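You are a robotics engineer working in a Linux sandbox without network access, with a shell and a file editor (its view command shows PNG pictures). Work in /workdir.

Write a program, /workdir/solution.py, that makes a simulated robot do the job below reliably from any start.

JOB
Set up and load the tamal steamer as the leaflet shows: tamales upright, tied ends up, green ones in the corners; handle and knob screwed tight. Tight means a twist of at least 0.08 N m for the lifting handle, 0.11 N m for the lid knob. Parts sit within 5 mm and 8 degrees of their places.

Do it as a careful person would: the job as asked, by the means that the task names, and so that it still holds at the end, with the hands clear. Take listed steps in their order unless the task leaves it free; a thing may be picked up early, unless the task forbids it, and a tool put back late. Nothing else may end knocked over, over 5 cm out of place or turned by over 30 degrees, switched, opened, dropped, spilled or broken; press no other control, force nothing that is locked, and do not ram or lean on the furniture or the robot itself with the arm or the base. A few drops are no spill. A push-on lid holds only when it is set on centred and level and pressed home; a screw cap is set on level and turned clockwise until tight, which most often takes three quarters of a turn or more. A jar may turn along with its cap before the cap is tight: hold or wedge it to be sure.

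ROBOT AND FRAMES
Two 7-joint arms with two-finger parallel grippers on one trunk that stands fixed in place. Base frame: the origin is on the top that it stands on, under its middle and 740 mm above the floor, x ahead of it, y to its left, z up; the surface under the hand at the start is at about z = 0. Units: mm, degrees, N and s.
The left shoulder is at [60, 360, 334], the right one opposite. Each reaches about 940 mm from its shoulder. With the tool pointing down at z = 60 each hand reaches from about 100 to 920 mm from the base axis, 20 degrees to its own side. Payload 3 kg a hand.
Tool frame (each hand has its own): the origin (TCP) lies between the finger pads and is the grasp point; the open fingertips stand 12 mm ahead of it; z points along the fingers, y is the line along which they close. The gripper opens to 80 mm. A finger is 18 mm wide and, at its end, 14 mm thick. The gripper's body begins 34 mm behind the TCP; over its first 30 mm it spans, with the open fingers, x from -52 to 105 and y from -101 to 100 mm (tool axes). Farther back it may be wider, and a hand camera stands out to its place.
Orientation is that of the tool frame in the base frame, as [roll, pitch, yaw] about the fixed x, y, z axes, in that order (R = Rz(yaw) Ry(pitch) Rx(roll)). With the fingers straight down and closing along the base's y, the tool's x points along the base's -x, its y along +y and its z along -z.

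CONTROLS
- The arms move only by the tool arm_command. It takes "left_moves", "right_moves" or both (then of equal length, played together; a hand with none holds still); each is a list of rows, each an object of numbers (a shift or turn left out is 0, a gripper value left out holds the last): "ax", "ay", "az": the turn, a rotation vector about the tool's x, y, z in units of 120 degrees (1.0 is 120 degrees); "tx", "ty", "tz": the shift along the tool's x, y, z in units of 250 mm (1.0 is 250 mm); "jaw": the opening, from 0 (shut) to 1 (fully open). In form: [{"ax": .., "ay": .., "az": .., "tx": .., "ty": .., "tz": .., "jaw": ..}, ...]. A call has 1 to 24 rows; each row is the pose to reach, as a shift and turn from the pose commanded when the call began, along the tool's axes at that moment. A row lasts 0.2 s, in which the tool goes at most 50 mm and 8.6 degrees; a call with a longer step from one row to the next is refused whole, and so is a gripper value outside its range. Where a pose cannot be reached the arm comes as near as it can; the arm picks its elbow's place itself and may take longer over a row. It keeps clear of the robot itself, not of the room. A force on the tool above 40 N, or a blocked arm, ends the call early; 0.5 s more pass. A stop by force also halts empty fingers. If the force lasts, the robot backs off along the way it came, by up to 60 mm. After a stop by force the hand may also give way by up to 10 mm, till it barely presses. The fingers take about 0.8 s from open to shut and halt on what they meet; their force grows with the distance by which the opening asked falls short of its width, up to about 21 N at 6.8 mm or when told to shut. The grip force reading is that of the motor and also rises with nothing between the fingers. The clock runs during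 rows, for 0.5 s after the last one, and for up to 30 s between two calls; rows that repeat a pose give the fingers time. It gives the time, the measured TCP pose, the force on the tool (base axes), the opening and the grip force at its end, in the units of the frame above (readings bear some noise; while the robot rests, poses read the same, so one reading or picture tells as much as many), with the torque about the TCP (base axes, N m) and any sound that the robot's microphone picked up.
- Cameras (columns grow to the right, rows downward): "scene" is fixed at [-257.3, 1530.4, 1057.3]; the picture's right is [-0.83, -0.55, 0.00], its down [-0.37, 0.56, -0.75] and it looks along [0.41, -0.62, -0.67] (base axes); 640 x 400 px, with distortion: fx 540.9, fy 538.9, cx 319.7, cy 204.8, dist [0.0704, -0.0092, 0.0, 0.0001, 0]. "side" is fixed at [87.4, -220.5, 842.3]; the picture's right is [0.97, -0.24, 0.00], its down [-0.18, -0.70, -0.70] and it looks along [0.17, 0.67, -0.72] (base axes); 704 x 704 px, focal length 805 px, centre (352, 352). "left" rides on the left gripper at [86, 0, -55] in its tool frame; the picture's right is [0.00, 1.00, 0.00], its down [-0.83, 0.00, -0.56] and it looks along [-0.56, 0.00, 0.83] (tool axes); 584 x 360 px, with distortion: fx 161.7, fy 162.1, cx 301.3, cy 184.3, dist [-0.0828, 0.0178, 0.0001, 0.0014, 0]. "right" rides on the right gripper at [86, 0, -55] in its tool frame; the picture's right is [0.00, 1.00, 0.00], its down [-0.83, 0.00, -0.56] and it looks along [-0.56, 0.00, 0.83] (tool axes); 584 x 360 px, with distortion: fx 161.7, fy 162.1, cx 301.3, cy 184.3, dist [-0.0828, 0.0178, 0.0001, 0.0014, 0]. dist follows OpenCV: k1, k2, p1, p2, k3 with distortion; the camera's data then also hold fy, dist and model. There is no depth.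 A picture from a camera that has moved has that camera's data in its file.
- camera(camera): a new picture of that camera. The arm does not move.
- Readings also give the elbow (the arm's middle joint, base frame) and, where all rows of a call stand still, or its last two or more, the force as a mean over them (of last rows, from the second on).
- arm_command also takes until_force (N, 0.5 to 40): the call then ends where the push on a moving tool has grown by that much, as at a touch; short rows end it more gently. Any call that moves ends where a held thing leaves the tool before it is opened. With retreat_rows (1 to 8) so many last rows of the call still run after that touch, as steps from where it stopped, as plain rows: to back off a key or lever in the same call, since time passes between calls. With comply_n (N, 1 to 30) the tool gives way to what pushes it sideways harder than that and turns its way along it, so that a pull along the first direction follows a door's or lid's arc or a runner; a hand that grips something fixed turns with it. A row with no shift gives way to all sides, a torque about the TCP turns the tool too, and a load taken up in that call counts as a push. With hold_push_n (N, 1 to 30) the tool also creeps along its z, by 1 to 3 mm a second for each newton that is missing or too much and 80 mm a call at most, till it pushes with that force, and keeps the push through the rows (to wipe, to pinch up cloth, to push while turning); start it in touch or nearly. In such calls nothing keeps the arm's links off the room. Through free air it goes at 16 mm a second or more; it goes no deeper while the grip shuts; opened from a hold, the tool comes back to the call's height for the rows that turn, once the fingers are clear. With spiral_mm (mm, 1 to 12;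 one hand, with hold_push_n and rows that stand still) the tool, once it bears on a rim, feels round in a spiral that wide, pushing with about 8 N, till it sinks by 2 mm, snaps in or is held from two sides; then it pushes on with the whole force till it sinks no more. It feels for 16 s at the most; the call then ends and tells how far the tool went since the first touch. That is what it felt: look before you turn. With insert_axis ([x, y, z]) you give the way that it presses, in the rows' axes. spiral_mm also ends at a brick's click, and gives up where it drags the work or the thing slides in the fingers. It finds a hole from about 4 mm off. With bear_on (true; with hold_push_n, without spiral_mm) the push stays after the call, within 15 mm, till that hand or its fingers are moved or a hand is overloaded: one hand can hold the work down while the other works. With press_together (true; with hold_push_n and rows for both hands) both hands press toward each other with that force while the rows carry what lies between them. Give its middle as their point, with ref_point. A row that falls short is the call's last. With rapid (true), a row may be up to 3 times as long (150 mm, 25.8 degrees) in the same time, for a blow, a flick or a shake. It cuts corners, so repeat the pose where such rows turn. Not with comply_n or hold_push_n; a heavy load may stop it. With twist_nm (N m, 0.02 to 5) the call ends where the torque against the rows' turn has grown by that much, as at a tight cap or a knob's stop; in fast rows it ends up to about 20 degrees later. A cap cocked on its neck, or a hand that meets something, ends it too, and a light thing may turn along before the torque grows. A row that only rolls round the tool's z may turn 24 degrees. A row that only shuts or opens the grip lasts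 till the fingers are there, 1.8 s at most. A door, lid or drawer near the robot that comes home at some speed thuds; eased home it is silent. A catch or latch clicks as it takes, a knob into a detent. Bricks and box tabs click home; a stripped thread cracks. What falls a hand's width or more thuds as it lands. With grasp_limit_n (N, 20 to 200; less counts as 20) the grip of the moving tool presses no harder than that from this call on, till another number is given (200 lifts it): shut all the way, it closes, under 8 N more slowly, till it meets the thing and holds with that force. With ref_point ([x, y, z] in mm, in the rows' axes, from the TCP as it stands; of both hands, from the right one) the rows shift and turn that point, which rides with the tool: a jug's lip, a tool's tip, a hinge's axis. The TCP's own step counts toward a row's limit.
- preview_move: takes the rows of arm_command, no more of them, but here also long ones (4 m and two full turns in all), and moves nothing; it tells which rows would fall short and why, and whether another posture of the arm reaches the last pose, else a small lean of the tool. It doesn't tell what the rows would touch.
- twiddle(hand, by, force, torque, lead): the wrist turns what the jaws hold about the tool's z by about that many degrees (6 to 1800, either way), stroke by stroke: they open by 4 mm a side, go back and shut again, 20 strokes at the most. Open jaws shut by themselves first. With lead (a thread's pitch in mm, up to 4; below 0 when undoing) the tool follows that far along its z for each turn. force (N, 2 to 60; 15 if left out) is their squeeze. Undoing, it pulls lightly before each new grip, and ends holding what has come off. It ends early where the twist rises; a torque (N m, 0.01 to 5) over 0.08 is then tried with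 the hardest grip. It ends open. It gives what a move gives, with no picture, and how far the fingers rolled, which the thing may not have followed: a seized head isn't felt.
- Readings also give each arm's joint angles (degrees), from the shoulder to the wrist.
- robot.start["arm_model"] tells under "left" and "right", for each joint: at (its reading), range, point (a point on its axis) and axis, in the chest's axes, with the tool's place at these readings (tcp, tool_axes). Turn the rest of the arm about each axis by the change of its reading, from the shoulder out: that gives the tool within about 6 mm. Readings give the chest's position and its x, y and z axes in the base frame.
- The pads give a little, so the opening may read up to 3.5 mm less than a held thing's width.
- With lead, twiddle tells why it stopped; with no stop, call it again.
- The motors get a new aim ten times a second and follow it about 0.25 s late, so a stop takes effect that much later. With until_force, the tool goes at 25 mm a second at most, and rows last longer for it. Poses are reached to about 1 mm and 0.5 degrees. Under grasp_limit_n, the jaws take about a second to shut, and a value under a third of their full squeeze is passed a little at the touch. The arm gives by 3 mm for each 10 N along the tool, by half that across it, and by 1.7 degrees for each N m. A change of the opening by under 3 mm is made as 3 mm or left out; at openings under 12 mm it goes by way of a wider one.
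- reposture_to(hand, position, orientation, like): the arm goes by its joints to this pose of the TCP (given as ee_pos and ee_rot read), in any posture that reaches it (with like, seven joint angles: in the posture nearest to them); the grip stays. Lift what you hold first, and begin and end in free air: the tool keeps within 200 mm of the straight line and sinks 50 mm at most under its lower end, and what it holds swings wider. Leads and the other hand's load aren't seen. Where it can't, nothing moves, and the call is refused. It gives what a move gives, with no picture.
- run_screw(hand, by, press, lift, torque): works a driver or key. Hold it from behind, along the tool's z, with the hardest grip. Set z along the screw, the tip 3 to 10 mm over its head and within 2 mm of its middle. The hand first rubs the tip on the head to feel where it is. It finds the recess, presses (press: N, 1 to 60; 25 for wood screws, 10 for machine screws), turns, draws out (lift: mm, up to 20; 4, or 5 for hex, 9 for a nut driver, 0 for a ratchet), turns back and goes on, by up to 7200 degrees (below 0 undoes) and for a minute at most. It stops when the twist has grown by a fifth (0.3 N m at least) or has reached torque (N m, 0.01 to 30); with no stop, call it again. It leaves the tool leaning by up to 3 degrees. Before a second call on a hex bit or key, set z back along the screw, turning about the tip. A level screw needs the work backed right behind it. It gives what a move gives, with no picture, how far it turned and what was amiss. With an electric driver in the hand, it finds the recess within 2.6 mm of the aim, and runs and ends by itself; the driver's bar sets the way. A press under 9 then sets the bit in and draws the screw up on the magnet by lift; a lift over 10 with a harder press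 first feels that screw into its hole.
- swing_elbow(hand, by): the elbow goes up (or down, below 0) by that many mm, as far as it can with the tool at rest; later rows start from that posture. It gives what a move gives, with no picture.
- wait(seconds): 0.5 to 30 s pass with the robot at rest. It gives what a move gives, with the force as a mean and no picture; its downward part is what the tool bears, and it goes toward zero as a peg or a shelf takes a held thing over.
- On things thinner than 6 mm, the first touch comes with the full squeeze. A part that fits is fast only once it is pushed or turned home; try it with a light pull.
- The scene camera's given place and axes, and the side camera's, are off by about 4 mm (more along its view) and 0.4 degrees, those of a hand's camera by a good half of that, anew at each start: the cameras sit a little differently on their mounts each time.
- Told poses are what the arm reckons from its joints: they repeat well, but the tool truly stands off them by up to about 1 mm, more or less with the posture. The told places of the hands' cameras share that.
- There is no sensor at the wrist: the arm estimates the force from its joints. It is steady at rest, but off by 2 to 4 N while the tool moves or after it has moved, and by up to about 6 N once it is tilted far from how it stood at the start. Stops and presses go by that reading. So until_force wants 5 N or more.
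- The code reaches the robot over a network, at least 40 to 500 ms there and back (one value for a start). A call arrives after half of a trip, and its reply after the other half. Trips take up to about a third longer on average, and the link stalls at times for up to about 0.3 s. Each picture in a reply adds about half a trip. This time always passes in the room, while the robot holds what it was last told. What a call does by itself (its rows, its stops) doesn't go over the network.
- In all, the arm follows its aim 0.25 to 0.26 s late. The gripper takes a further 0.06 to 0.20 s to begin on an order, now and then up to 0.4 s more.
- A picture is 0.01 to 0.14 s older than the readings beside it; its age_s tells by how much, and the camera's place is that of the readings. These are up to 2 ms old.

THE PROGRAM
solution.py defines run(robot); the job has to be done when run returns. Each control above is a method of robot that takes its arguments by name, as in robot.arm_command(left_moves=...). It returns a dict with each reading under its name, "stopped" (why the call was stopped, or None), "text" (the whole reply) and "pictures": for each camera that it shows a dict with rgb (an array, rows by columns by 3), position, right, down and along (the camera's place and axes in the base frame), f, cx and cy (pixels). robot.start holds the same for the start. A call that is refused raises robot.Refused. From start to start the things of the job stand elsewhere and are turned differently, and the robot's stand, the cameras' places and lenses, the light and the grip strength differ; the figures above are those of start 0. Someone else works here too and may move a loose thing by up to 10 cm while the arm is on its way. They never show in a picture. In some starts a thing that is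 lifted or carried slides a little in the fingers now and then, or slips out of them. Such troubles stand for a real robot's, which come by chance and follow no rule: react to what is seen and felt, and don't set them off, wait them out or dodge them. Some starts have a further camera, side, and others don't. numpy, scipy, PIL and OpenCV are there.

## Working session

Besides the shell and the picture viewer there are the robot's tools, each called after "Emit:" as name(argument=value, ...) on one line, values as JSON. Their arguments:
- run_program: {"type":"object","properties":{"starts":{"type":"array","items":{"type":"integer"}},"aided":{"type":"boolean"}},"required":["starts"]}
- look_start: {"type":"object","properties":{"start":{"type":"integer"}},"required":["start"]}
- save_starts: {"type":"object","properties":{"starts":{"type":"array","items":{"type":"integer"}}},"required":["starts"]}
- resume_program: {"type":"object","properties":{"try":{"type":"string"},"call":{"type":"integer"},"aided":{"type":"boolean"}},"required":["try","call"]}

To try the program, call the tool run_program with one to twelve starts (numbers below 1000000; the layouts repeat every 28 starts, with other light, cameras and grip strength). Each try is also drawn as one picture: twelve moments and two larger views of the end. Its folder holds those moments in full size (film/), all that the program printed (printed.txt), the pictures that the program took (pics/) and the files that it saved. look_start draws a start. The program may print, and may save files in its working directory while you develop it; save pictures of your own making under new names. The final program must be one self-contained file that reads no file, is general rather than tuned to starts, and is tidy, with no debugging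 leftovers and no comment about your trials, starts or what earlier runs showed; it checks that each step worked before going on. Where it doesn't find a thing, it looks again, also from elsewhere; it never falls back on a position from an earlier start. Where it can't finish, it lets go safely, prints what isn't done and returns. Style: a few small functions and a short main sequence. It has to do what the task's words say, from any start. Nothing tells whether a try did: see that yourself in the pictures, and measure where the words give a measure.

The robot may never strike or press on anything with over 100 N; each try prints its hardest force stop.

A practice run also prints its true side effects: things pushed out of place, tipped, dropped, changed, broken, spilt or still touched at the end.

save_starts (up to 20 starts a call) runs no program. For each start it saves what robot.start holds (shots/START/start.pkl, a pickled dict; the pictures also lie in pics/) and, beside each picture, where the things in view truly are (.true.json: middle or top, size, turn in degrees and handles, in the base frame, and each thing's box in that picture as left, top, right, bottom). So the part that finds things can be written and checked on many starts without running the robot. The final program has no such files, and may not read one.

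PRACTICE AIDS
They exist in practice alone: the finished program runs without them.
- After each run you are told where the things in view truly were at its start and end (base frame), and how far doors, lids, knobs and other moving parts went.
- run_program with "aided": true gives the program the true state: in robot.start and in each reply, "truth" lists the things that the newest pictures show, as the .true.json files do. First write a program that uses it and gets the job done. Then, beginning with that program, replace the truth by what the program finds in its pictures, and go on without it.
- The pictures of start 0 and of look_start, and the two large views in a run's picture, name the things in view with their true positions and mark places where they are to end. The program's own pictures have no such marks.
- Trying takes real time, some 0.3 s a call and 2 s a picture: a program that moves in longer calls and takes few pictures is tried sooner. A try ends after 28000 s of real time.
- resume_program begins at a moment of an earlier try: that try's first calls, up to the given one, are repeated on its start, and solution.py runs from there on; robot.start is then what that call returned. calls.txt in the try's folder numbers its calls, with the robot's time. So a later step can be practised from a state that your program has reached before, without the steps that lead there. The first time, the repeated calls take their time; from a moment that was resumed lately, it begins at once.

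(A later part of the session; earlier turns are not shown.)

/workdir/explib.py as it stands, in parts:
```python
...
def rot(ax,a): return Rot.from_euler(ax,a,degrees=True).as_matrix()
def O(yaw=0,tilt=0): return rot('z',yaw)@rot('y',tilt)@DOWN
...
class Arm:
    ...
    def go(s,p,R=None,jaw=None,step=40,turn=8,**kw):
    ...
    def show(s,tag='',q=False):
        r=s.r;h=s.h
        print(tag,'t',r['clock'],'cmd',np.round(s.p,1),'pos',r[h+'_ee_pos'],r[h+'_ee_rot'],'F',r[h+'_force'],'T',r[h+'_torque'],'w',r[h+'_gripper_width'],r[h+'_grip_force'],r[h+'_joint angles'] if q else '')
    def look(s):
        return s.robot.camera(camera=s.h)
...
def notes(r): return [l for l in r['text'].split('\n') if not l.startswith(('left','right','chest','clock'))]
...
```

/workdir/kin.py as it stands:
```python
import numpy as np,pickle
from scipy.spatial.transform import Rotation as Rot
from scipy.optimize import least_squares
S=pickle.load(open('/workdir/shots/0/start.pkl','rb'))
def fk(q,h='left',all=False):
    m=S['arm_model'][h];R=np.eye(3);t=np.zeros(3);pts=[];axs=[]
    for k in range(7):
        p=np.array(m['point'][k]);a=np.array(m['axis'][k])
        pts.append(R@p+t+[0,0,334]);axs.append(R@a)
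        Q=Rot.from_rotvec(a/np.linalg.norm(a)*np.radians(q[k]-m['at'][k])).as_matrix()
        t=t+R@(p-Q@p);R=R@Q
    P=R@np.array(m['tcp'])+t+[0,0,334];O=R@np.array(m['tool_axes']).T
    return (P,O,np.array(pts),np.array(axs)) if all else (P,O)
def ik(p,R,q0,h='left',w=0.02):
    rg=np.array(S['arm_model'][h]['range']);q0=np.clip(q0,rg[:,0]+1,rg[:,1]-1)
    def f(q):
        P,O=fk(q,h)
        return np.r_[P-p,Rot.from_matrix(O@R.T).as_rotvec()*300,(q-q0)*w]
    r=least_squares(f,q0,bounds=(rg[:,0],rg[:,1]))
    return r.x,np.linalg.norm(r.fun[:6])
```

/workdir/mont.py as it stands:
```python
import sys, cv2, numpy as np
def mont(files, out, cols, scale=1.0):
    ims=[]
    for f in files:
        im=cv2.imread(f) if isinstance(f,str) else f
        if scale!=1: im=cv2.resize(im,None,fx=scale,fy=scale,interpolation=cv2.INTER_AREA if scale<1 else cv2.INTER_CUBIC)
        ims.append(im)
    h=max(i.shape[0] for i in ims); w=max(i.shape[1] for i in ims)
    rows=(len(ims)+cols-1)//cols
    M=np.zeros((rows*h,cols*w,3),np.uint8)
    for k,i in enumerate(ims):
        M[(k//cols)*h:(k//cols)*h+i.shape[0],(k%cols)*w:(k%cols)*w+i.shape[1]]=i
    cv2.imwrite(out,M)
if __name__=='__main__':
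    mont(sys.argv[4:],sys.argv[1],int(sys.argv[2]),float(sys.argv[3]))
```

Emit:
resume_program(try="010_start9", call=191, aided=true)

```text
start 9: the program ran to its end; ended at 324 s after 22 calls; force stops 0; side effects: none; picture: runs/011_start9/film.png
truly, at the start (base frame, mm): tamal steamer pot middle [369.0, 575.0, 49.0], turned -92.0 degrees; steaming rack middle [238.0, 915.0, 25.0], turned -103.0 degrees; silver divider middle [340.0, 734.0, 33.0], turned 0.0 degrees; red divider middle [340.0, 802.0, 33.0], turned 0.0 degrees; silver divider middle [340.0, 700.0, 33.0], turned 0.0 degrees; red divider middle [340.0, 768.0, 33.0], turned 0.0 degrees; banana-leaf tamal middle [361.0, 372.0, 28.0], turned -103.0 degrees; banana-leaf tamal middle [350.0, 307.0, 28.0], turned -98.0 degrees; banana-leaf tamal middle [338.0, 236.0, 28.0], turned -101.0 degrees; banana-leaf tamal middle [327.0, 171.0, 28.0], turned -96.0 degrees; corn-husk tamal middle [229.0, 400.0, 28.0], turned -97.0 degrees; corn-husk tamal middle [216.0, 326.0, 28.0], turned -102.0 degrees; corn-husk tamal middle [205.0, 260.0, 28.0], turned -99.0 degrees; corn-husk tamal middle [193.0, 187.0, 28.0], turned -104.0 degrees; domed steamer lid middle [473.0, 976.0, 34.0], turned -92.0 degrees; lifting handle middle [195.0, 780.0, 39.0], turned -90.0 degrees
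truly, at the end (base frame, mm): tamal steamer pot middle [368.0, 575.0, 49.0], turned -92.0 degrees; steaming rack middle [369.0, 577.0, 29.0], turned -112.0 degrees; silver divider middle [391.0, 574.0, 51.0], turned 88.0 degrees; red divider middle [366.0, 551.0, 51.0], turned -3.0 degrees; silver divider middle [336.0, 700.0, 33.0], turned 0.0 degrees; red divider middle [368.0, 599.0, 51.0], turned -2.0 degrees; banana-leaf tamal middle [361.0, 372.0, 28.0], turned -103.0 degrees; banana-leaf tamal middle [350.0, 307.0, 28.0], turned -98.0 degrees; banana-leaf tamal middle [338.0, 236.0, 28.0], turned -101.0 degrees; banana-leaf tamal middle [367.0, 165.0, 28.0], turned -89.0 degrees; corn-husk tamal middle [229.0, 400.0, 28.0], turned -97.0 degrees; corn-husk tamal middle [216.0, 326.0, 28.0], turned -102.0 degrees; corn-husk tamal middle [205.0, 260.0, 28.0], turned -99.0 degrees; corn-husk tamal middle [193.0, 187.0, 28.0], turned -104.0 degrees; domed steamer lid middle [473.0, 976.0, 34.0], turned -92.0 degrees; lifting handle middle [369.0, 577.0, 81.0], turned 42.0 degrees
.6] T [-0.14, -0.22, 0.12] w 51.8 0.2 [68.3, 36.1, -3.0, 117.3, -41.7, 26.2, 109.6]
   TRUE banana-leaf tamal [361.0, 372.0, 28.0] -103.0 90 [14.0, 43.0]
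   TRUE banana-leaf tamal [350.0, 307.0, 28.0] -98.0 90 [14.0, 43.0]
   TRUE banana-leaf tamal [338.0, 236.0, 28.0] -101.0 90 [14.0, 43.0]
   TRUE banana-leaf tamal [327.0, 171.0, 28.0] -96.0 90 [14.0, 43.0]
jaw40 t 311.9 cmd [318.  171.9  30. ] pos [317.7, 171.8, 30.3] [179.9, 19.9, 174.0] F [-0.6, -0.8, -0.8] T [-0.15, -0.21, 0.12] w 40.0 0.0 
jaw37 t 312.7 cmd [318.  171.9  30. ] pos [317.6, 171.8, 30.2] [180.0, 19.9, 174.0] F [-0.6, -0.8, -0.9] T [-0.14, -0.22, 0.12] w 37.1 0.1 
jaw35 t 314.0 cmd [318.  171.9  30. ] pos [317.7, 171.8, 30.2] [180.0, 19.9, 174.0] F [-0.5, -0.7, -0.7] T [-0.15, -0.22, 0.12] w 34.9 3.2 
jaw33 t 315.0 cmd [318.  171.9  30. ] pos [317.7, 171.9, 30.3] [180.0, 19.9, 174.0] F [-0.2, -0.4, -0.5] T [-0.12, -0.17, 0.11] w 34.2 5.8 
jaw30 t 316.0 cmd [318.  171.9  30. ] pos [317.6, 171.9, 30.5] [180.0, 19.9, 174.0] F [-0.6, -0.5, -0.4] T [-0.05, -0.15, 0.12] w 33.3 14.1 
lift t 317.2 cmd [318.  171.9 130. ] pos [317.7, 171.2, 130.1] [180.0, 19.9, 174.0] F [-1.1, 0.1, 0.1] T [-0.01, -0.07, -0.15] w 33.3 14.0 
   TRUE banana-leaf tamal [361.0, 372.0, 28.0] -103.0 90 [14.0, 43.0]
   TRUE banana-leaf tamal [350.0, 307.0, 28.0] -98.0 90 [14.0, 43.0]
   TRUE banana-leaf tamal [338.0, 236.0, 28.0] -101.0 90 [14.0, 43.0]
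   TRUE banana-leaf tamal [327.0, 170.0, 128.0] -96.0 90 [114.0, 143.0]
STOP stopped in row 3 (right hand): the held thing left the tool; the commanded pose is now the
up t 318.6 cmd [353.4 170.4 148.2] pos [353.4, 170.4, 148.2] [176.1, 40.7, 175.9] F [-2.4, -0.1, -0.3] T [-0.02, -0.46, -0.24] w 29.4 0.1 [99.5, 26.6, -35.0, 122.7, -53.2, 28.5, 118.5]
   TRUE banana-leaf tamal [361.0, 372.0, 28.0] -103.0 90 [14.0, 43.0]
   TRUE banana-leaf tamal [350.0, 307.0, 28.0] -98.0 90 [14.0, 43.0]
   TRUE banana-leaf tamal [338.0, 236.0, 28.0] -101.0 90 [14.0, 43.0]
   TRUE banana-leaf tamal [367.0, 165.0, 28.0] -89.0 90 [14.0, 43.0]
left t 322.8 cmd [470. 170. 350.] pos [468.6, 170.6, 351.1] [-179.8, 0.2, -165.0] F [0.2, 0.1, 0.4] T [0.03, -0.08, 0.07] w 80.0 0.0 [-30.5, -28.5, 49.7, 134.0, 23.4, 66.9, 21.0]
   TRUE banana-leaf tamal [361.0, 372.0, 28.0] -103.0 90 [14.0, 43.0]
   TRUE banana-leaf tamal [350.0, 307.0, 28.0] -98.0 90 [14.0, 43.0]
   TRUE banana-leaf tamal [338.0, 236.0, 28.0] -101.0 90 [14.0, 43.0]
   TRUE banana-leaf tamal [367.0, 165.0, 28.0] -89.0 90 [14.0, 43.0]
```

View /workdir/runs/011_start9/film.png

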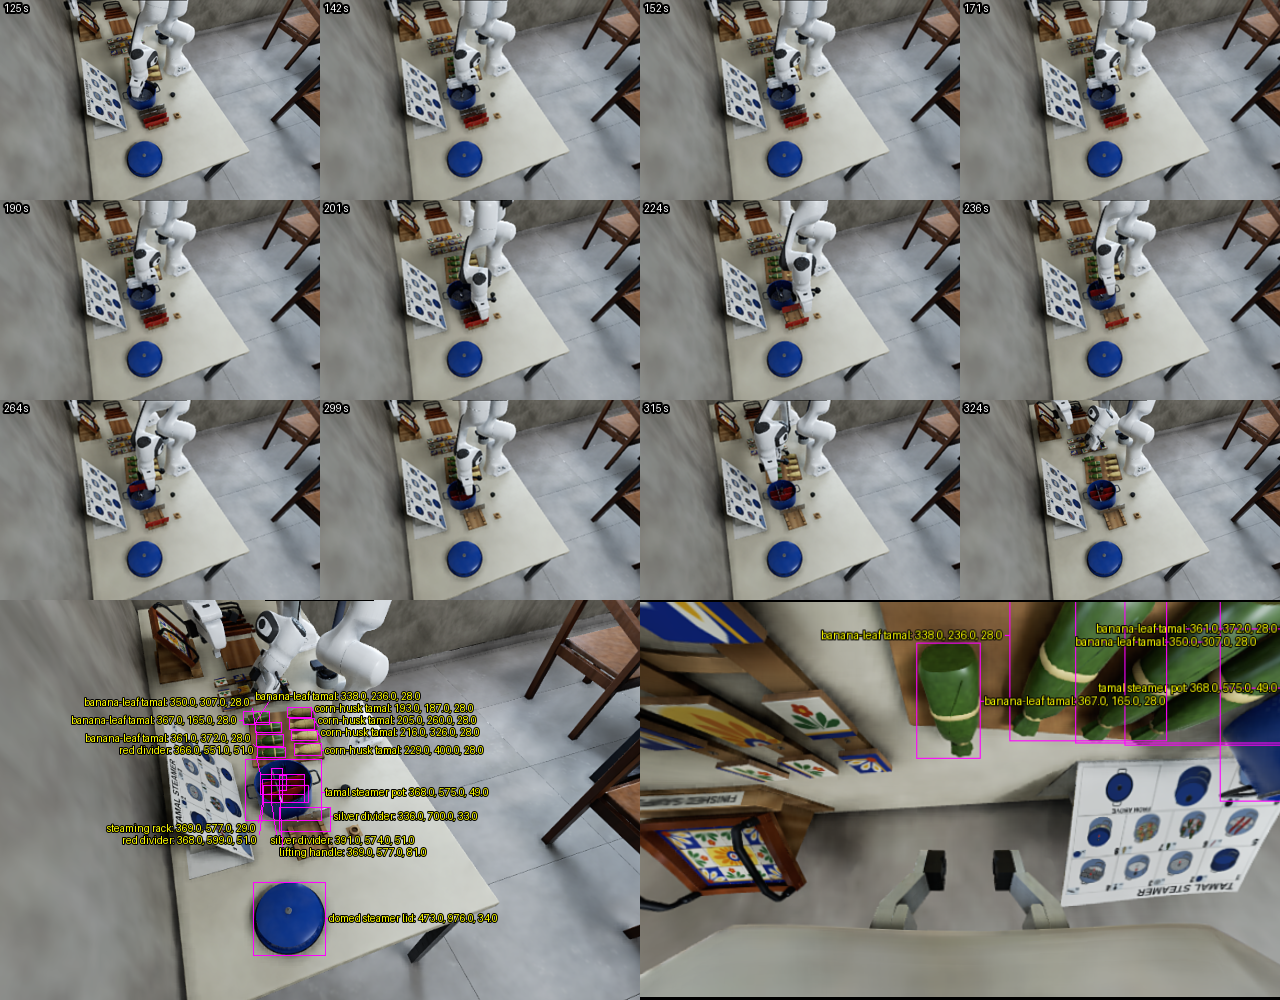

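```bash
cd /workdir && ls runs runs/011_start9 runs/011_start9/pics | head -80; tail -30 runs/010_start9/printed.txt | cut -c1-200; tail -25 runs/011_start9/calls.txt | cut -c1-220
```

```text
runs:
003_start0
004_start0
004_start9
005_start9
006_start9
007_start9
008_start9
009_start9
010_start9
011_start9

runs/011_start9:
calls.txt
film
film.png
pics
printed.txt
solution.py

runs/011_start9/pics:
233_right.json
233_right.png
235_right.json
235_right.png
237_right.json
237_right.png
245_right.json
245_right.png
247_right.json
247_right.png
250_left.json
250_left.png
251_side.json
251_side.png
252_scene.json
252_scene.png
253_right.json
253_right.png
   TRUE red divider [340.0, 768.0, 33.0] 0.0 0 [6.0, 60.0]
pre t 221.4 cmd [304. 768.  90.] pos [305.7, 768.4, 91.0] [180.0, -0.2, 179.6] F [0.1, 0.5, 1.6] T [-0.19, -0.2, 0.13] w 20.2 0.0 
dn t 223.7 cmd [304. 768.  66.] pos [305.1, 768.8, 67.3] [180.0, -0.2, 179.6] F [-0.3, 0.6, 1.4] T [-0.1, -0.1, 0.11] w 20.2 0.0 
grip t 224.9 cmd [304. 768.  66.] pos [305.0, 768.7, 67.3] [180.0, -0.2, 179.6] F [-0.2, 0.5, 1.6] T [-0.09, -0.08, 0.11] w 2.2 28.0 
up t 226.3 cmd [304. 768. 190.] pos [305.3, 768.2, 191.9] [179.8, -0.2, 179.6] F [0.5, -1.0, -0.9] T [0.25, 0.01, 0.02] w 2.2 28.0 
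held [370.0, 599.0, 114.0] 0 [87.0, 141.0] [334.6 599.9 148.6]
off 0 0 0 -> z 85.8 u 0.5 v -0.0 [-0.1, 0.4, 0.0] [345.0, 576.0, 51.0] 88.0 0 [24.0, 78.0] [369. 575.] -92.0
off 0 1 0 -> z 85.5 u 0.0 v 1.1 [-0.7, -1.5, 0.7] [345.0, 577.0, 51.0] 88.0 0 [24.0, 78.0] [369. 575.] -92.0
off 0 -1 0 -> z 85.4 u 0.1 v -0.8 [1.0, -0.7, 0.2] [345.0, 576.0, 51.0] 88.0 0 [24.0, 78.0] [369. 575.] -92.0
off 1 0 0 -> z 85.8 u 1.1 v 0.3 [0.9, 0.1, 0.2] [345.0, 576.0, 51.0] 88.0 0 [24.0, 78.0] [369. 575.] -92.0
off -1 0 0 -> z 85.7 u -0.7 v 0.4 [3.1, 0.1, 1.6] [345.0, 576.0, 51.0] 88.0 0 [24.0, 78.0] [369. 575.] -92.0
off 0 0 0.01 -> z 85.6 u -0.1 v 0.3 [-0.4, -1.9, 1.2] [345.0, 577.0, 51.0] 88.0 0 [24.0, 78.0] [369. 575.] -92.0
   TRUE tamal steamer pot [369.0, 575.0, 49.0] -92.0 0 [0.0, 98.0]
   TRUE steaming rack [369.0, 576.0, 29.0] -112.0 0 [4.0, 54.0]
   TRUE silver divider [392.0, 575.0, 51.0] 88.0 0 [24.0, 78.0]
   TRUE red divider [340.0, 802.0, 33.0] 0.0 0 [6.0, 60.0]
   TRUE silver divider [345.0, 577.0, 51.0] 88.0 0 [24.0, 78.0]
   TRUE red divider [369.0, 599.0, 51.0] -2.0 0 [24.0, 78.0]
pre t 288.4 cmd [304. 802.  90.] pos [305.8, 802.1, 91.6] [179.8, -0.1, 179.5] F [0.1, 0.2, 0.1] T [0.12, -0.26, 0.01] w 20.2 0.0 
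dn t 290.8 cmd [304. 802.  66.] pos [305.7, 802.9, 67.2] [179.8, -0.1, 179.5] F [-0.1, 1.1, 0.5] T [0.06, -0.18, 0.33] w 20.2 0.0 
grip t 291.8 cmd [304. 802.  66.] pos [305.8, 802.8, 67.2] [179.8, -0.1, 179.5] F [0.0, 0.8, 0.7] T [0.05, -0.17, 0.35] w 2.2 27.8 
up t 293.4 cmd [304. 802. 190.] pos [305.5, 802.0, 191.4] [179.8, -0.1, 179.5] F [-0.7, -1.2, -1.9] T [0.12, -0.15, 0.25] w 2.2 28.3 
held [367.0, 552.0, 114.0] 0 [87.0, 141.0] [332.6 552.6 148.2]
off 0 0 0 -> z 85.5 u -0.4 v 0.0 [0.2, 0.8, 0.5] [345.0, 576.0, 51.0] 88.0 0 [24.0, 78.0] [369. 575.] -92.0
   TRUE tamal steamer pot [369.0, 575.0, 49.0] -92.0 0 [0.0, 98.0]
   TRUE steaming rack [369.0, 576.0, 29.0] -112.0 0 [4.0, 54.0]
   TRUE silver divider [392.0, 575.0, 51.0] 88.0 0 [24.0, 78.0]
   TRUE red divider [367.0, 552.0, 51.0] -2.0 0 [24.0, 78.0]
   TRUE silver divider [345.0, 576.0, 51.0] 88.0 0 [24.0, 78.0]
   TRUE red divider [369.0, 599.0, 51.0] -2.0 0 [24.0, 78.0]
189 302.2 s arm_command
190 302.3 s camera
191 303.6 s arm_command
192 305.0 s arm_command
193 307.2 s arm_command
194 307.4 s camera
195 309.1 s arm_command
196 309.2 s camera
197 310.7 s arm_command
198 310.8 s camera
199 311.9 s arm_command
200 312.7 s arm_command
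201 314.0 s arm_command
202 315.0 s arm_command
203 316.0 s arm_command
204 317.2 s arm_command
205 317.4 s camera
206 318.6 s arm_command
207 318.7 s camera
208 320.8 s arm_command
209 322.8 s arm_command
210 322.9 s camera
211 323.1 s camera
212 323.3 s camera
213 323.5 s camera
```

```bash
cd /workdir && head -32 runs/010_start9/printed.txt | cut -c1-190; ls runs/011_start9/film; sed -n 72,112p runs/011_start9/calls.txt | tr '\n' ';'; echo; sed -n 72,112p runs/010_start9/calls.txt | tr '\n' ';'; python3 mont.py v/a.png 2 1 runs/011_start9/pics/237_right.png runs/011_start9/pics/245_right.png runs/011_start9/pics/235_right.png runs/011_start9/pics/250_left.png
```

```text
pre t 130.6 cmd [304. 700.  90.] pos [304.8, 700.3, 90.7] [179.9, 0.1, 179.9] F [-0.1, -1.4, 0.6] T [0.2, -0.26, 0.24] w 19.8 0.0 
dn t 132.8 cmd [304. 700.  66.] pos [305.2, 701.1, 67.2] [179.9, 0.1, 179.9] F [0.0, -0.6, 2.1] T [0.06, -0.23, 0.23] w 19.8 0.0 
grip t 133.8 cmd [304. 700.  66.] pos [305.2, 701.0, 67.2] [179.9, 0.1, 179.4] F [0.3, -1.7, 1.7] T [0.15, -0.2, 0.19] w 2.2 28.3 
up t 135.4 cmd [304. 700. 190.] pos [304.9, 700.0, 191.1] [179.9, 0.0, 179.4] F [0.4, 0.3, -1.5] T [0.01, -0.04, -0.07] w 2.2 28.1 
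held [345.0, 576.0, 114.0] 0 [87.0, 141.0] [343.8 540.3 147.9]
off 0 0 0 -> z 85.4 u 0.9 v 0.2 [-0.6, -0.2, 0.2] [345.0, 576.0, 51.0] 88.0 0 [24.0, 78.0] [369. 575.] -92.0
off 0 1.2 0 -> z 85.2 u 0.5 v 0.7 [-0.8, 0.1, 2.4] [345.0, 576.0, 51.0] 88.0 0 [24.0, 78.0] [369. 575.] -92.0
off 0 -1.2 0 -> z 85.3 u 0.9 v -0.6 [-1.9, -0.5, 1.6] [346.0, 576.0, 51.0] 88.0 0 [24.0, 78.0] [369. 575.] -92.0
off 1.2 0 0 -> z 85.6 u 1.4 v 0.1 [0.3, -0.1, 2.1] [345.0, 577.0, 51.0] 88.0 0 [24.0, 79.0] [369. 575.] -92.0
off -1.2 0 0 -> z 85.6 u -0.8 v 0.7 [0.2, 0.3, 0.2] [345.0, 574.0, 51.0] 88.0 0 [24.0, 79.0] [369. 575.] -92.0
off 0 0 0.01 -> z 85.6 u -0.0 v -0.4 [-1.1, -1.4, 0.4] [346.0, 575.0, 51.0] 88.0 0 [24.0, 79.0] [369. 575.] -92.0
   TRUE tamal steamer pot [369.0, 575.0, 49.0] -92.0 0 [0.0, 98.0]
   TRUE steaming rack [369.0, 576.0, 29.0] -112.0 0 [4.0, 54.0]
   TRUE silver divider [340.0, 734.0, 33.0] 0.0 0 [6.0, 60.0]
   TRUE red divider [340.0, 802.0, 33.0] 0.0 0 [6.0, 60.0]
   TRUE silver divider [346.0, 575.0, 51.0] 88.0 0 [24.0, 78.0]
   TRUE red divider [340.0, 768.0, 33.0] 0.0 0 [6.0, 60.0]
pre t 200.3 cmd [304. 734.  90.] pos [305.7, 734.7, 91.2] [179.8, -0.4, 179.5] F [0.3, 1.0, 1.5] T [-0.06, -0.02, 0.08] w 20.2 0.1 
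dn t 202.5 cmd [304. 734.  66.] pos [305.7, 734.9, 67.5] [179.8, -0.3, 179.6] F [-0.5, 1.3, 1.9] T [-0.2, -0.16, 0.14] w 20.2 0.0 
grip t 203.5 cmd [304. 734.  66.] pos [305.6, 734.8, 67.6] [179.8, -0.3, 179.6] F [-0.6, 1.0, 2.0] T [-0.2, -0.17, 0.17] w 2.2 28.0 
up t 204.9 cmd [304. 734. 190.] pos [305.1, 733.9, 191.3] [179.8, -0.4, 179.6] F [-1.0, -0.2, -1.8] T [0.02, -0.37, 0.15] w 2.2 28.5 
held [393.0, 573.0, 114.0] 1 [87.0, 142.0] [391.3 537.3 148.3]
off 0 0 0 -> z 85.8 u -0.0 v 0.3 [0.9, 1.2, 1.9] [392.0, 574.0, 51.0] 87.0 0 [24.0, 79.0] [369. 575.] -92.0
   TRUE tamal steamer pot [369.0, 575.0, 49.0] -92.0 0 [0.0, 98.0]
   TRUE steaming rack [369.0, 576.0, 29.0] -112.0 0 [4.0, 54.0]
   TRUE silver divider [392.0, 574.0, 51.0] 88.0 0 [24.0, 78.0]
   TRUE red divider [340.0, 802.0, 33.0] 0.0 0 [6.0, 60.0]
   TRUE silver divider [346.0, 575.0, 51.0] 88.0 0 [24.0, 78.0]
   TRUE red divider [340.0, 768.0, 33.0] 0.0 0 [6.0, 60.0]
pre t 221.4 cmd [304. 768.  90.] pos [305.7, 768.4, 91.0] [180.0, -0.2, 179.6] F [0.1, 0.5, 1.6] T [-0.19, -0.2, 0.13] w 20.2 0.0 
dn t 223.7 cmd [304. 768.  66.] pos [305.1, 768.8, 67.3] [180.0, -0.2, 179.6] F [-0.3, 0.6, 1.4] T [-0.1, -0.1, 0.11] w 20.2 0.0 
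grip t 224.9 cmd [304. 768.  66.] pos [305.0, 768.7, 67.3] [180.0, -0.2, 179.6] F [-0.2, 0.5, 1.6] T [-0.09, -0.08, 0.11] w 2.2 28.0 
00_125s.png
01_142s.png
02_152s.png
03_171s.png
04_190s.png
05_201s.png
06_224s.png
07_236s.png
08_264s.png
09_299s.png
10_315s.png
11_324s.png
72 124.1 s arm_command;73 125.1 s arm_command;74 126.7 s arm_command;75 128.9 s arm_command;76 130.6 s arm_command;77 132.8 s arm_command;78 133.8 s arm_command;79 135.0 s arm_command;80 137.8 s arm_command;81 138.8 s arm_command;82 138.9 s camera;83 142.2 s arm_command;84 143.2 s arm_command;85 143.3 s camera;86 145.4 s arm_command;87 146.4 s arm_command;88 147.4 s arm_command;89 152.0 s arm_command;90 152.8 s arm_command;91 152.9 s camera;92 155.0 s arm_command;93 156.0 s arm_command;94 157.0 s arm_command;95 161.6 s arm_command;96 162.4 s arm_command;97 162.6 s camera;98 164.6 s arm_command;99 165.6 s arm_command;100 166.6 s arm_command;101 171.2 s arm_command;102 172.1 s arm_command;103 172.2 s camera;104 174.2 s arm_command;105 175.2 s arm_command;106 176.3 s arm_command;107 180.9 s arm_command;108 181.7 s arm_command;109 181.8 s camera;110 183.8 s arm_command;111 184.9 s arm_command;112 185.9 s arm_command;
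72 124.1 s arm_command;73 125.1 s arm_command;74 126.7 s arm_command;75 128.9 s arm_command;76 130.6 s arm_command;77 132.8 s arm_command;78 133.8 s arm_command;79 135.4 s arm_command;80 138.2 s arm_command;81 139.2 s arm_command;82 139.3 s camera;83 144.0 s arm_command;84 144.8 s arm_command;85 144.9 s camera;86 147.0 s arm_command;87 148.0 s arm_command;88 149.0 s arm_command;89 153.6 s arm_command;90 154.4 s arm_command;91 154.5 s camera;92 156.6 s arm_command;93 157.6 s arm_command;94 158.6 s arm_command;95 163.2 s arm_command;96 164.1 s arm_command;97 164.2 s camera;98 166.2 s arm_command;99 167.2 s arm_command;100 168.3 s arm_command;101 172.9 s arm_command;102 173.7 s arm_command;103 173.8 s camera;104 175.9 s arm_command;105 177.0 s arm_command;106 178.0 s arm_command;107 182.6 s arm_command;108 183.4 s arm_command;109 183.6 s camera;110 185.6 s arm_command;111 186.6 s arm_command;112 187.6 s arm_command;
```

View /workdir/v/a.png

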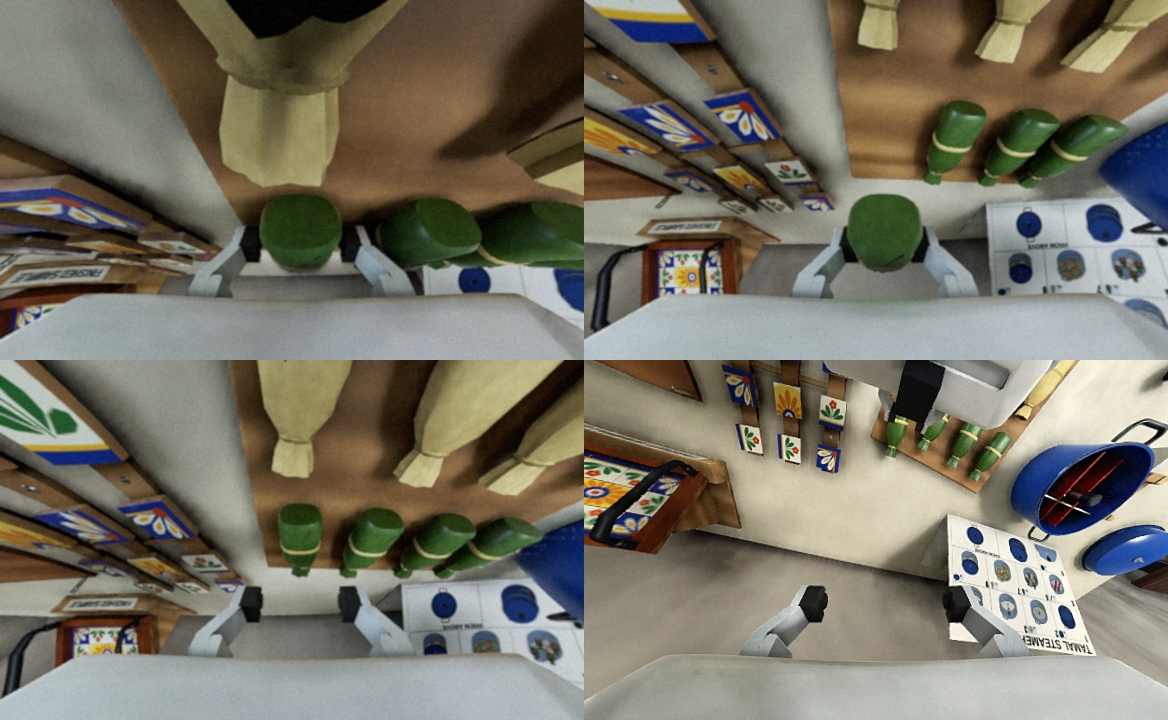

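```bash
cd /workdir && cat > s5.py <<'E'
import sys;sys.path.insert(0,'/workdir')
from kin import *
from explib import O
rg=np.array(S['arm_model']['right']['range'])
def ikm(p,R,q0,h='right'):
    rg=np.array(S['arm_model'][h]['range']);mid=rg.mean(1);half=(rg[:,1]-rg[:,0])/2
    def f(q):
        P,Oo=fk(q,h)
        return np.r_[P-p,Rot.from_matrix(Oo@R.T).as_rotvec()*300,((q-mid)/half)**4*3,(q-q0)*0.01]
    r=least_squares(f,np.clip(q0,rg[:,0]+1,rg[:,1]-1),bounds=(rg[:,0],rg[:,1]))
    return r.x,np.linalg.norm(r.fun[:6]),np.min(np.minimum(r.x-rg[:,0],rg[:,1]-r.x))
if __name__=='__main__':
  for H in ([450,170,150],[450,230,150],[420,280,170],[480,120,150]):
    for yaw in (0,20,40,60,90):
      for lean in (10,25):
        q=np.array(S['arm_model']['right']['at']);q,e,m=ikm(np.array([350,240,100]),O(0,lean),q)
        for k in range(1,7):
            q,e,m=ikm(np.array([350,240,100])+(np.array(H)-[350,240,100])*k/6,O(yaw*k/6,lean-15*k),q)
        print(H,yaw,lean,np.round(q),round(e,1),round(m),np.round(fk(q,'right',True)[2][[3,5]]).tolist())
E
python3 s5.py
```

```text
[450, 170, 150] 0 10 [133.  93. -75. 119.   1.  12. 101.] 0.1 6 [[-97.0, -76.0, 298.0], [249.0, 84.0, 203.0]]
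[450, 170, 150] 0 25 [129.  78. -70. 120.  15.  10.  79.] 0.0 21 [[-77.0, -66.0, 370.0], [256.0, 84.0, 223.0]]
[450, 170, 150] 20 10 [124.  86. -60. 118.  59. -24.  37.] 0.1 9 [[-58.0, -56.0, 315.0], [265.0, 47.0, 117.0]]
[450, 170, 150] 20 25 [120.  68. -58. 124.  34. -20.  44.] 0.0 13 [[-31.0, -57.0, 414.0], [270.0, 39.0, 180.0]]
[450, 170, 150] 40 10 [127.  99. -73. 126.  11. -33.  89.] 44.9 0 [[-62.0, -66.0, 261.0], [316.0, 6.0, 184.0]]
[450, 170, 150] 40 25 [112.  61. -59. 126.   0. -33.  56.] 34.5 0 [[16.0, -58.0, 450.0], [322.0, 7.0, 213.0]]
[450, 170, 150] 60 10 [-19.  99.  74. 124. -12. -33. -87.] 78.4 0 [[377.0, -388.0, 262.0], [343.0, -5.0, 182.0]]
[450, 170, 150] 60 25 [ 10.  46.  44. 125.  -0. -33. -34.] 56.6 0 [[314.0, -255.0, 511.0], [337.0, 5.0, 217.0]]
[450, 170, 150] 90 10 [-17.  88.  59. 113. -78. -21. -20.] 0.1 11 [[384.0, -384.0, 305.0], [420.0, -48.0, 104.0]]
[450, 170, 150] 90 25 [-15.  70.  60. 123. -37. -15. -45.] 0.0 18 [[380.0, -369.0, 401.0], [388.0, -44.0, 181.0]]
[450, 230, 150] 0 10 [127.  90. -75. 106.  -6.  20. 105.] 0.1 9 [[-68.0, -61.0, 311.0], [250.0, 145.0, 208.0]]
[450, 230, 150] 0 25 [124.  79. -70. 107.   7.  18.  85.] 0.0 20 [[-51.0, -55.0, 369.0], [259.0, 142.0, 231.0]]
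[450, 230, 150] 20 10 [127.  98. -71. 113.  37.  -9.  66.] 0.1 1 [[-65.0, -67.0, 263.0], [280.0, 83.0, 151.0]]
[450, 230, 150] 20 25 [120.  75. -61. 113.  40. -10.  43.] 0.0 23 [[-36.0, -51.0, 377.0], [269.0, 100.0, 179.0]]
[450, 230, 150] 40 10 [122.  99. -75. 116.  10. -33.  88.] 19.0 0 [[-35.0, -55.0, 264.0], [336.0, 46.0, 183.0]]
[450, 230, 150] 40 25 [109.  66. -58. 117.   0. -33.  59.] 8.1 0 [[27.0, -48.0, 424.0], [336.0, 46.0, 201.0]]
[450, 230, 150] 60 10 [119.  99. -76. 109.   9. -33.  85.] 109.5 0 [[-19.0, -51.0, 265.0], [341.0, 80.0, 180.0]]
[450, 230, 150] 60 25 [ 35.  44.  23. 114.  -0. -33. -18.] 43.9 0 [[267.0, -175.0, 507.0], [337.0, 60.0, 200.0]]
[450, 230, 150] 90 10 [ -6.  88.  60. 103. -75. -21. -17.] 0.1 11 [[383.0, -324.0, 303.0], [424.0, 12.0, 103.0]]
[450, 230, 150] 90 25 [ -4.  71.  57. 113. -42. -15. -35.] 0.0 18 [[377.0, -311.0, 394.0], [399.0, 12.0, 172.0]]
[420, 280, 170] 0 10 [126.  87. -75.  98.  -9.  29. 104.] 0.1 12 [[-63.0, -57.0, 330.0], [220.0, 195.0, 228.0]]
[420, 280, 170] 0 25 [123.  77. -70.  99.   3.  27.  88.] 0.0 22 [[-48.0, -55.0, 378.0], [231.0, 192.0, 254.0]]
[420, 280, 170] 20 10 [129.  96. -77. 109.  13.  -2.  87.] 0.1 3 [[-74.0, -66.0, 283.0], [258.0, 127.0, 201.0]]
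[420, 280, 170] 20 25 [123.  76. -67. 109.  20.  -1.  63.] 0.0 23 [[-50.0, -56.0, 378.0], [255.0, 136.0, 222.0]]
[420, 280, 170] 40 10 [119.  87. -67. 111.  22. -33.  64.] 0.2 0 [[-29.0, -46.0, 320.0], [310.0, 84.0, 169.0]]
[420, 280, 170] 40 25 [110.  62. -53. 112.  12. -28.  45.] 0.1 5 [[21.0, -53.0, 439.0], [296.0, 95.0, 201.0]]
[420, 280, 170] 60 10 [119.  99. -79. 105.   6. -33.  88.] 83.1 0 [[-20.0, -50.0, 270.0], [331.0, 112.0, 201.0]]
[420, 280, 170] 60 25 [ 64.  43.  -4. 110.  -0. -33.   3.] 29.8 0 [[185.0, -115.0, 509.0], [317.0, 96.0, 205.0]]
[420, 280, 170] 90 10 [  1.  86.  63. 105. -51. -23. -38.] 0.1 10 [[377.0, -284.0, 319.0], [366.0, 64.0, 137.0]]
[420, 280, 170] 90 25 [  6.  67.  55. 109. -34. -17. -34.] 0.0 16 [[360.0, -261.0, 416.0], [370.0, 62.0, 192.0]]
[480, 120, 150] 0 10 [132.  95. -73. 126.  10.   4.  95.] 0.1 4 [[-90.0, -74.0, 282.0], [277.0, 32.0, 193.0]]
[480, 120, 150] 0 25 [126.  78. -69. 126.  24.   3.  70.] 0.0 21 [[-66.0, -61.0, 370.0], [279.0, 38.0, 210.0]]
[480, 120, 150] 20 10 [121.  86. -62. 128.  38. -31.  58.] 0.1 2 [[-42.0, -50.0, 320.0], [306.0, -22.0, 140.0]]
[480, 120, 150] 20 25 [115.  66. -60. 131.  19. -28.  55.] 0.1 5 [[-4.0, -54.0, 427.0], [308.0, -19.0, 192.0]]
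[480, 120, 150] 40 10 [126.  99. -72. 129.  12. -33.  88.] 71.4 0 [[-55.0, -63.0, 260.0], [328.0, -22.0, 183.0]]
[480, 120, 150] 40 25 [103.  51. -54. 129.   0. -33.  44.] 56.5 0 [[61.0, -75.0, 493.0], [340.0, -23.0, 221.0]]
[480, 120, 150] 60 10 [-28.  99.  72. 129. -12. -33. -89.] 60.6 0 [[369.0, -435.0, 260.0], [356.0, -50.0, 183.0]]
[480, 120, 150] 60 25 [-10.  57.  58. 130.  -0. -33. -52.] 49.1 0 [[355.0, -341.0, 472.0], [356.0, -40.0, 219.0]]
[480, 120, 150] 90 10 [ -19.   56.   62.  119.   99.   28. -169.] 0.0 40 [[351.0, -381.0, 481.0], [463.0, -69.0, 271.0]]
[480, 120, 150] 90 25 [ -14.   67.   50.  106. -109.  -20.   29.] 0.1 13 [[378.0, -375.0, 408.0], [522.0, -100.0, 167.0]]
```

```bash
cd /workdir && cat explib.py > solution.py && cat >> solution.py <<'E'
def tams(r,n): return sorted([t for t in r['truth'] if n in t['name']],key=lambda t:t['centre'][1])
def top(r):
    t=max([t for t in r['truth'] if 'tamal' in t['name'] and 'pot' not in t['name']],key=lambda t:t['centre'][2]);print('   TOP',t['centre'],t['yaw'],t['tilt'],t['foot_top_z']);return np.array(t['centre'],float)
def run(robot):
    a=Arm(robot);b=Arm(robot,'right')
    a.go([419,575,300]);
    b.go([400,170,220],O(0))
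    r=b.look();t=tams(r,'banana')[0]
    w=t['yaw']+90;u=np.array([np.cos(np.radians(w)),np.sin(np.radians(w)),0]);c=np.array(t['centre'],float)
    g=c+u*(40-49);g[2]=30
    R=O(w,20)
    b.go(g-R[:,2]*70,R,jaw=52);b.look();b.go(g,step=20);b.show('at',True);b.look()
    b.go(b.p,jaw=0);b.show('shut')
    b.go(b.p+[0,0,70]);b.show('lift');top(b.look())
    H=np.array([430,260,170.])
    b.go(H,O(0,-70));b.show('up',True);top(b.look())
    a.go([430,260,300],O(180-360),jaw=44);a.show('left',True);c=top(a.look());print(c)
    robot.camera(camera='side')
    a.go([c[0],c[1],c[2]+49+20]);a.look();b.look()
    a.go([c[0],c[1],c[2]+49-6],step=10,until_force=10);a.show('at');a.look();b.look()
    a.go(a.p,jaw=0);a.show('shut');print(a.r['right_force']);top(a.look());b.look();robot.camera(camera='side')
    b.go(b.p,jaw=60);a.show('rel');top(a.look())
    b.go(b.p-b.R[:,2]*60);top(b.look())
    a.go([430,260,240]);a.go([415,530,240],O(-92));a.show('over');top(a.look())
    pot=np.array([368,575.]);ux=rot('z',-92)[:2,0];uy=rot('z',-92)[:2,1]
    cell=pot+ux*46+uy*47
    a.go([cell[0],cell[1],185]);c=top(a.look());print(cell)
    a.go(a.p+np.r_[cell-c[:2],0]);top(a.look())
    a.go([a.p[0],a.p[1],117],step=4,until_force=8);a.show('in');top(a.look())
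    a.go(a.p,jaw=30);top(a.look());a.go(a.p+[0,0,80]);top(a.look())
E
```

```text
(no output)
```

Emit:
resume_program(try="010_start9", call=191, aided=true)

```text
start 9: the program ran to its end; ended at 346 s after 43 calls; force stops 0; side effects: ts leaf3 broken; picture: runs/012_start9/film.png
truly, at the start (base frame, mm): tamal steamer pot middle [369.0, 575.0, 49.0], turned -92.0 degrees; steaming rack middle [238.0, 915.0, 25.0], turned -103.0 degrees; silver divider middle [340.0, 734.0, 33.0], turned 0.0 degrees; red divider middle [340.0, 802.0, 33.0], turned 0.0 degrees; silver divider middle [340.0, 700.0, 33.0], turned 0.0 degrees; red divider middle [340.0, 768.0, 33.0], turned 0.0 degrees; banana-leaf tamal middle [361.0, 372.0, 28.0], turned -103.0 degrees; banana-leaf tamal middle [350.0, 307.0, 28.0], turned -98.0 degrees; banana-leaf tamal middle [338.0, 236.0, 28.0], turned -101.0 degrees; banana-leaf tamal middle [327.0, 171.0, 28.0], turned -96.0 degrees; corn-husk tamal middle [229.0, 400.0, 28.0], turned -97.0 degrees; corn-husk tamal middle [216.0, 326.0, 28.0], turned -102.0 degrees; corn-husk tamal middle [205.0, 260.0, 28.0], turned -99.0 degrees; corn-husk tamal middle [193.0, 187.0, 28.0], turned -104.0 degrees; domed steamer lid middle [473.0, 976.0, 34.0], turned -92.0 degrees; lifting handle middle [195.0, 780.0, 39.0], turned -90.0 degrees
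truly, at the end (base frame, mm): tamal steamer pot middle [368.0, 575.0, 49.0], turned -92.0 degrees; steaming rack middle [369.0, 577.0, 29.0], turned -112.0 degrees; silver divider middle [391.0, 574.0, 51.0], turned 88.0 degrees; red divider middle [366.0, 551.0, 51.0], turned -3.0 degrees; silver divider middle [336.0, 700.0, 33.0], turned 0.0 degrees; red divider middle [368.0, 599.0, 51.0], turned -2.0 degrees; banana-leaf tamal middle [361.0, 372.0, 28.0], turned -103.0 degrees; banana-leaf tamal middle [350.0, 307.0, 28.0], turned -98.0 degrees; banana-leaf tamal middle [338.0, 236.0, 28.0], turned -101.0 degrees; banana-leaf tamal middle [413.0, 527.0, 73.0], turned -2.0 degrees; corn-husk tamal middle [229.0, 400.0, 28.0], turned -97.0 degrees; corn-husk tamal middle [216.0, 326.0, 28.0], turned -102.0 degrees; corn-husk tamal middle [205.0, 260.0, 28.0], turned -99.0 degrees; corn-husk tamal middle [193.0, 187.0, 28.0], turned -104.0 degrees; domed steamer lid middle [473.0, 976.0, 34.0], turned -92.0 degrees; lifting handle middle [369.0, 577.0, 81.0], turned 42.0 degrees
at t 310.6 cmd [318.  171.9  30. ] pos [317.8, 172.5, 30.4] [-180.0, -20.1, 174.2] F [-1.7, -1.1, 0.0] T [-0.07, -0.27, 0.12] w 51.8 0.0 [43.5, 40.7, 17.6, 109.5, 10.1, 40.6, 55.5]
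shut t 312.3 cmd [318.  171.9  30. ] pos [318.0, 172.1, 30.9] [180.0, -20.0, 174.2] F [-0.7, -1.7, 2.3] T [-0.03, 0.0, 0.04] w 27.8 22.1 
lift t 313.3 cmd [318.  171.9 100. ] pos [318.0, 171.3, 99.5] [180.0, -20.0, 174.2] F [-0.7, 0.8, -1.3] T [0.03, -0.05, 0.12] w 27.8 22.4 
   TOP [327.0, 171.0, 97.0] -96.0 90 [83.0, 112.0]
up t 318.4 cmd [430. 260. 170.] pos [430.2, 260.0, 169.9] [179.6, 70.0, 179.7] F [-1.3, 0.6, -1.7] T [-0.12, -0.24, -0.29] w 26.6 24.6 [19.2, 73.4, 71.1, 100.4, -138.0, 103.8, 118.8]
   TOP [433.0, 260.0, 179.0] -90.0 0 [130.0, 228.0]
left t 324.3 cmd [430. 260. 300.] pos [428.7, 260.1, 300.4] [179.8, -0.1, -0.2] F [-0.8, 1.9, -0.3] T [-0.08, -0.08, 0.13] w 44.2 0.1 [8.1, -27.5, 6.8, 151.1, 4.0, 56.1, -168.2]
   TOP [433.0, 260.0, 179.0] -90.0 0 [130.0, 228.0]
[433. 260. 179.]
at t 327.7 cmd [433. 260. 222.] pos [431.2, 260.6, 223.0] [-180.0, -0.2, -0.1] F [-0.9, 0.4, 1.3] T [0.13, -0.11, 0.23] w 44.2 0.0 
shut t 329.8 cmd [433. 260. 222.] pos [431.0, 260.1, 223.0] [179.8, -0.2, -0.1] F [-0.4, -2.0, 0.9] T [0.03, -0.01, 0.27] w 12.8 27.6 
[-0.2, 2.8, -1.9]
   TOP [432.0, 260.0, 179.0] -90.0 0 [130.0, 228.0]
rel t 329.8 cmd [433. 260. 222.] pos [431.0, 260.1, 223.0] [179.8, -0.2, -0.1] F [-0.4, -2.0, 0.9] T [0.03, -0.01, 0.27] w 12.8 27.6 
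   TOP [432.0, 261.0, 179.0] -90.0 0 [130.0, 228.0]
   TOP [432.0, 261.0, 179.0] -90.0 0 [130.0, 228.0]
over t 336.5 cmd [415. 530. 240.] pos [413.7, 530.8, 239.7] [179.6, 0.1, 88.1] F [0.4, -1.4, -0.4] T [0.23, -0.16, 0.12] w 12.2 27.6 
   TOP [414.0, 532.0, 196.0] -2.0 1 [147.0, 245.0]
   TOP [413.0, 529.0, 142.0] -2.0 1 [92.0, 191.0]
[413.36599202 527.38774561]
   TOP [413.0, 528.0, 141.0] -2.0 1 [92.0, 190.0]
in t 342.8 cmd [413.7 525.8 117. ] pos [413.2, 526.1, 117.0] [179.6, 0.1, 87.9] F [-0.3, 0.3, 0.1] T [0.15, -0.16, 0.2] w 12.2 27.5 
   TOP [413.0, 527.0, 73.0] -2.0 1 [24.0, 122.0]
   TOP [413.0, 527.0, 73.0] -2.0 0 [24.0, 122.0]
   TOP [413.0, 527.0, 73.0] -2.0 0 [24.0, 122.0]
```

```bash
cd /workdir && cat explib.py > solution.py && cat >> solution.py <<'E'
def tams(r,n): return sorted([t for t in r['truth'] if n in t['name']],key=lambda t:t['centre'][1])
def run(robot):
    a=Arm(robot);b=Arm(robot,'right')
    a.go([400,560,350]);
    b.go([400,230,220],O(0))
    r=b.look();G=tams(r,'banana');C=tams(r,'corn')
    tests=[(G[0],45,[32]),(G[1],45,[29]),(G[2],90,[0]),(G[3],90,[12]),(C[0],45,[27]),(C[1],90,[9]),(C[2],45,[31])]
    for t,h,js in tests:
        w=t['yaw']+90;u=np.array([np.cos(np.radians(w)),np.sin(np.radians(w)),0]);c=np.array(t['centre'],float)
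        g=c+u*(h-49);g[2]=29;R=O(w,15)
        b.go(g-R[:,2]*60,R,jaw=50 if h<60 else 36);b.go(g,step=20)
        for j in js:
            b.go(b.p,jaw=j);x=b.r;r=robot.wait(seconds=5);print(t['name'][:4],c,h,'ask',j,x['right_gripper_width'],x['right_grip_force'],r['right_gripper_width'],r['right_grip_force'],notes(x),notes(r))
        b.go(b.p,jaw=50 if h<60 else 36);b.go(g-R[:,2]*60)
    b.go([560,180,150],O(20,0),jaw=40);b.go([600,180,70],O(20,-40));b.go([600,180,10],step=3,until_force=10);b.show('touch');b.look();b.go([600,180,150])
E
```

```text
(no output)
```

Emit:
run_program(starts=[0], aided=true)

```text
start 0: the program crashed; ended at 42 s after 22 calls; force stops 0; side effects: ts leaf1 broken; picture: runs/013_start0/film.png
truly, at the start (base frame, mm): tamal steamer pot middle [358.0, 552.0, 49.0], turned -101.0 degrees; steaming rack middle [178.0, 944.0, 25.0], turned -111.0 degrees; silver divider middle [340.0, 734.0, 33.0], turned 0.0 degrees; red divider middle [340.0, 802.0, 33.0], turned 0.0 degrees; silver divider middle [340.0, 700.0, 33.0], turned 0.0 degrees; red divider middle [340.0, 768.0, 33.0], turned 0.0 degrees; banana-leaf tamal middle [378.0, 365.0, 28.0], turned -93.0 degrees; banana-leaf tamal middle [379.0, 300.0, 28.0], turned -88.0 degrees; banana-leaf tamal middle [380.0, 227.0, 28.0], turned -91.0 degrees; banana-leaf tamal middle [380.0, 161.0, 28.0], turned -86.0 degrees; corn-husk tamal middle [243.0, 369.0, 28.0], turned -87.0 degrees; corn-husk tamal middle [244.0, 295.0, 28.0], turned -92.0 degrees; corn-husk tamal middle [245.0, 228.0, 28.0], turned -89.0 degrees; corn-husk tamal middle [245.0, 153.0, 28.0], turned -94.0 degrees; domed steamer lid middle [491.0, 951.0, 34.0], turned -107.0 degrees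; lifting handle middle [195.0, 780.0, 39.0], turned -90.0 degrees
truly, at the end (base frame, mm): tamal steamer pot middle [358.0, 552.0, 49.0], turned -101.0 degrees; steaming rack middle [178.0, 944.0, 25.0], turned -111.0 degrees; silver divider middle [340.0, 734.0, 33.0], turned 0.0 degrees; red divider middle [340.0, 802.0, 33.0], turned 0.0 degrees; silver divider middle [340.0, 700.0, 33.0], turned 0.0 degrees; red divider middle [340.0, 768.0, 33.0], turned 0.0 degrees; banana-leaf tamal middle [378.0, 365.0, 28.0], turned -93.0 degrees; banana-leaf tamal middle [379.0, 300.0, 28.0], turned -88.0 degrees; banana-leaf tamal middle [380.0, 227.0, 28.0], turned -91.0 degrees; banana-leaf tamal middle [380.0, 161.0, 28.0], turned -86.0 degrees; corn-husk tamal middle [243.0, 369.0, 28.0], turned -87.0 degrees; corn-husk tamal middle [244.0, 295.0, 28.0], turned -92.0 degrees; corn-husk tamal middle [245.0, 228.0, 28.0], turned -89.0 degrees; corn-husk tamal middle [245.0, 153.0, 28.0], turned -94.0 degrees; domed steamer lid middle [491.0, 951.0, 34.0], turned -107.0 degrees; lifting handle middle [195.0, 780.0, 39.0], turned -90.0 degrees
bana [380. 161.  28.] 45 ask 32 34.3 5.8 34.3 5.8 [] []
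bana [380. 227.  28.] 45 ask 29 33.7 11.8 33.3 12.2 [] []
bana [379. 300.  28.] 90 ask 0 17.3 21.0 15.3 20.7 [] []
clock: 42.3
left_ee_pos: [399.2, 560.2, 350.0]
left_ee_rot: [180.0, 0.0, 180.0]
left_force: [1.0, 0.4, 0.7]
left_torque: [-0.02, 0.26, 0.0]
left_gripper_width: 79.9
left_grip_force: 0.1
left_joint angles: [-14.4, -28.9, -14.7, 143.9, -7.8, 64.4, -23.9]
left_elbow: [-26.1, 360.2, 649.0]
right_ee_pos: [433.9, 322.6, 87.1]
right_ee_rot: [-180.0, -14.9, -179.9]
right_force: [0.1, 1.3, -0.5]
right_torque: [-0.05, -0.06, 0.27]
right_gripper_width: 36.4
right_grip_force: 0.0
right_joint angles: [54.8, 76.6, 10.9, 30.2, 2.0, 81.5, 57.6]
right_elbow: [234.9, -83.9, 328.9]
right hand out of reach, approached as far as the arm can: row 1 (row 1: the arm is stretched; short by 10.0 mm and 1.0 degrees)
right joints allow a turn about the tool's z of: [60.0, -270.0]
chest position: [0.0, -0.1, 334.0]
chest axes: [[1.0, 0.0, 0.0], [0.0, 1.0, 0.0], [0.0, 0.0, 1.0]]
Traceback (most recent call last):
  File "solution.py", line 98, in run
    b.go(g-R[:,2]*60,R,jaw=50 if h<60 else 36);b.go(g,step=20)
    ~~~~^^^^^^^^^^^^^^^^^^^^^^^^^^^^^^^^^^^^^^
  File "solution.py", line 34, in go
    print(s.r['text']);raise RuntimeError('short')
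                       ^^^^^^^^^^^^^^^^^^^^^^^^^^^
RuntimeError: short
```

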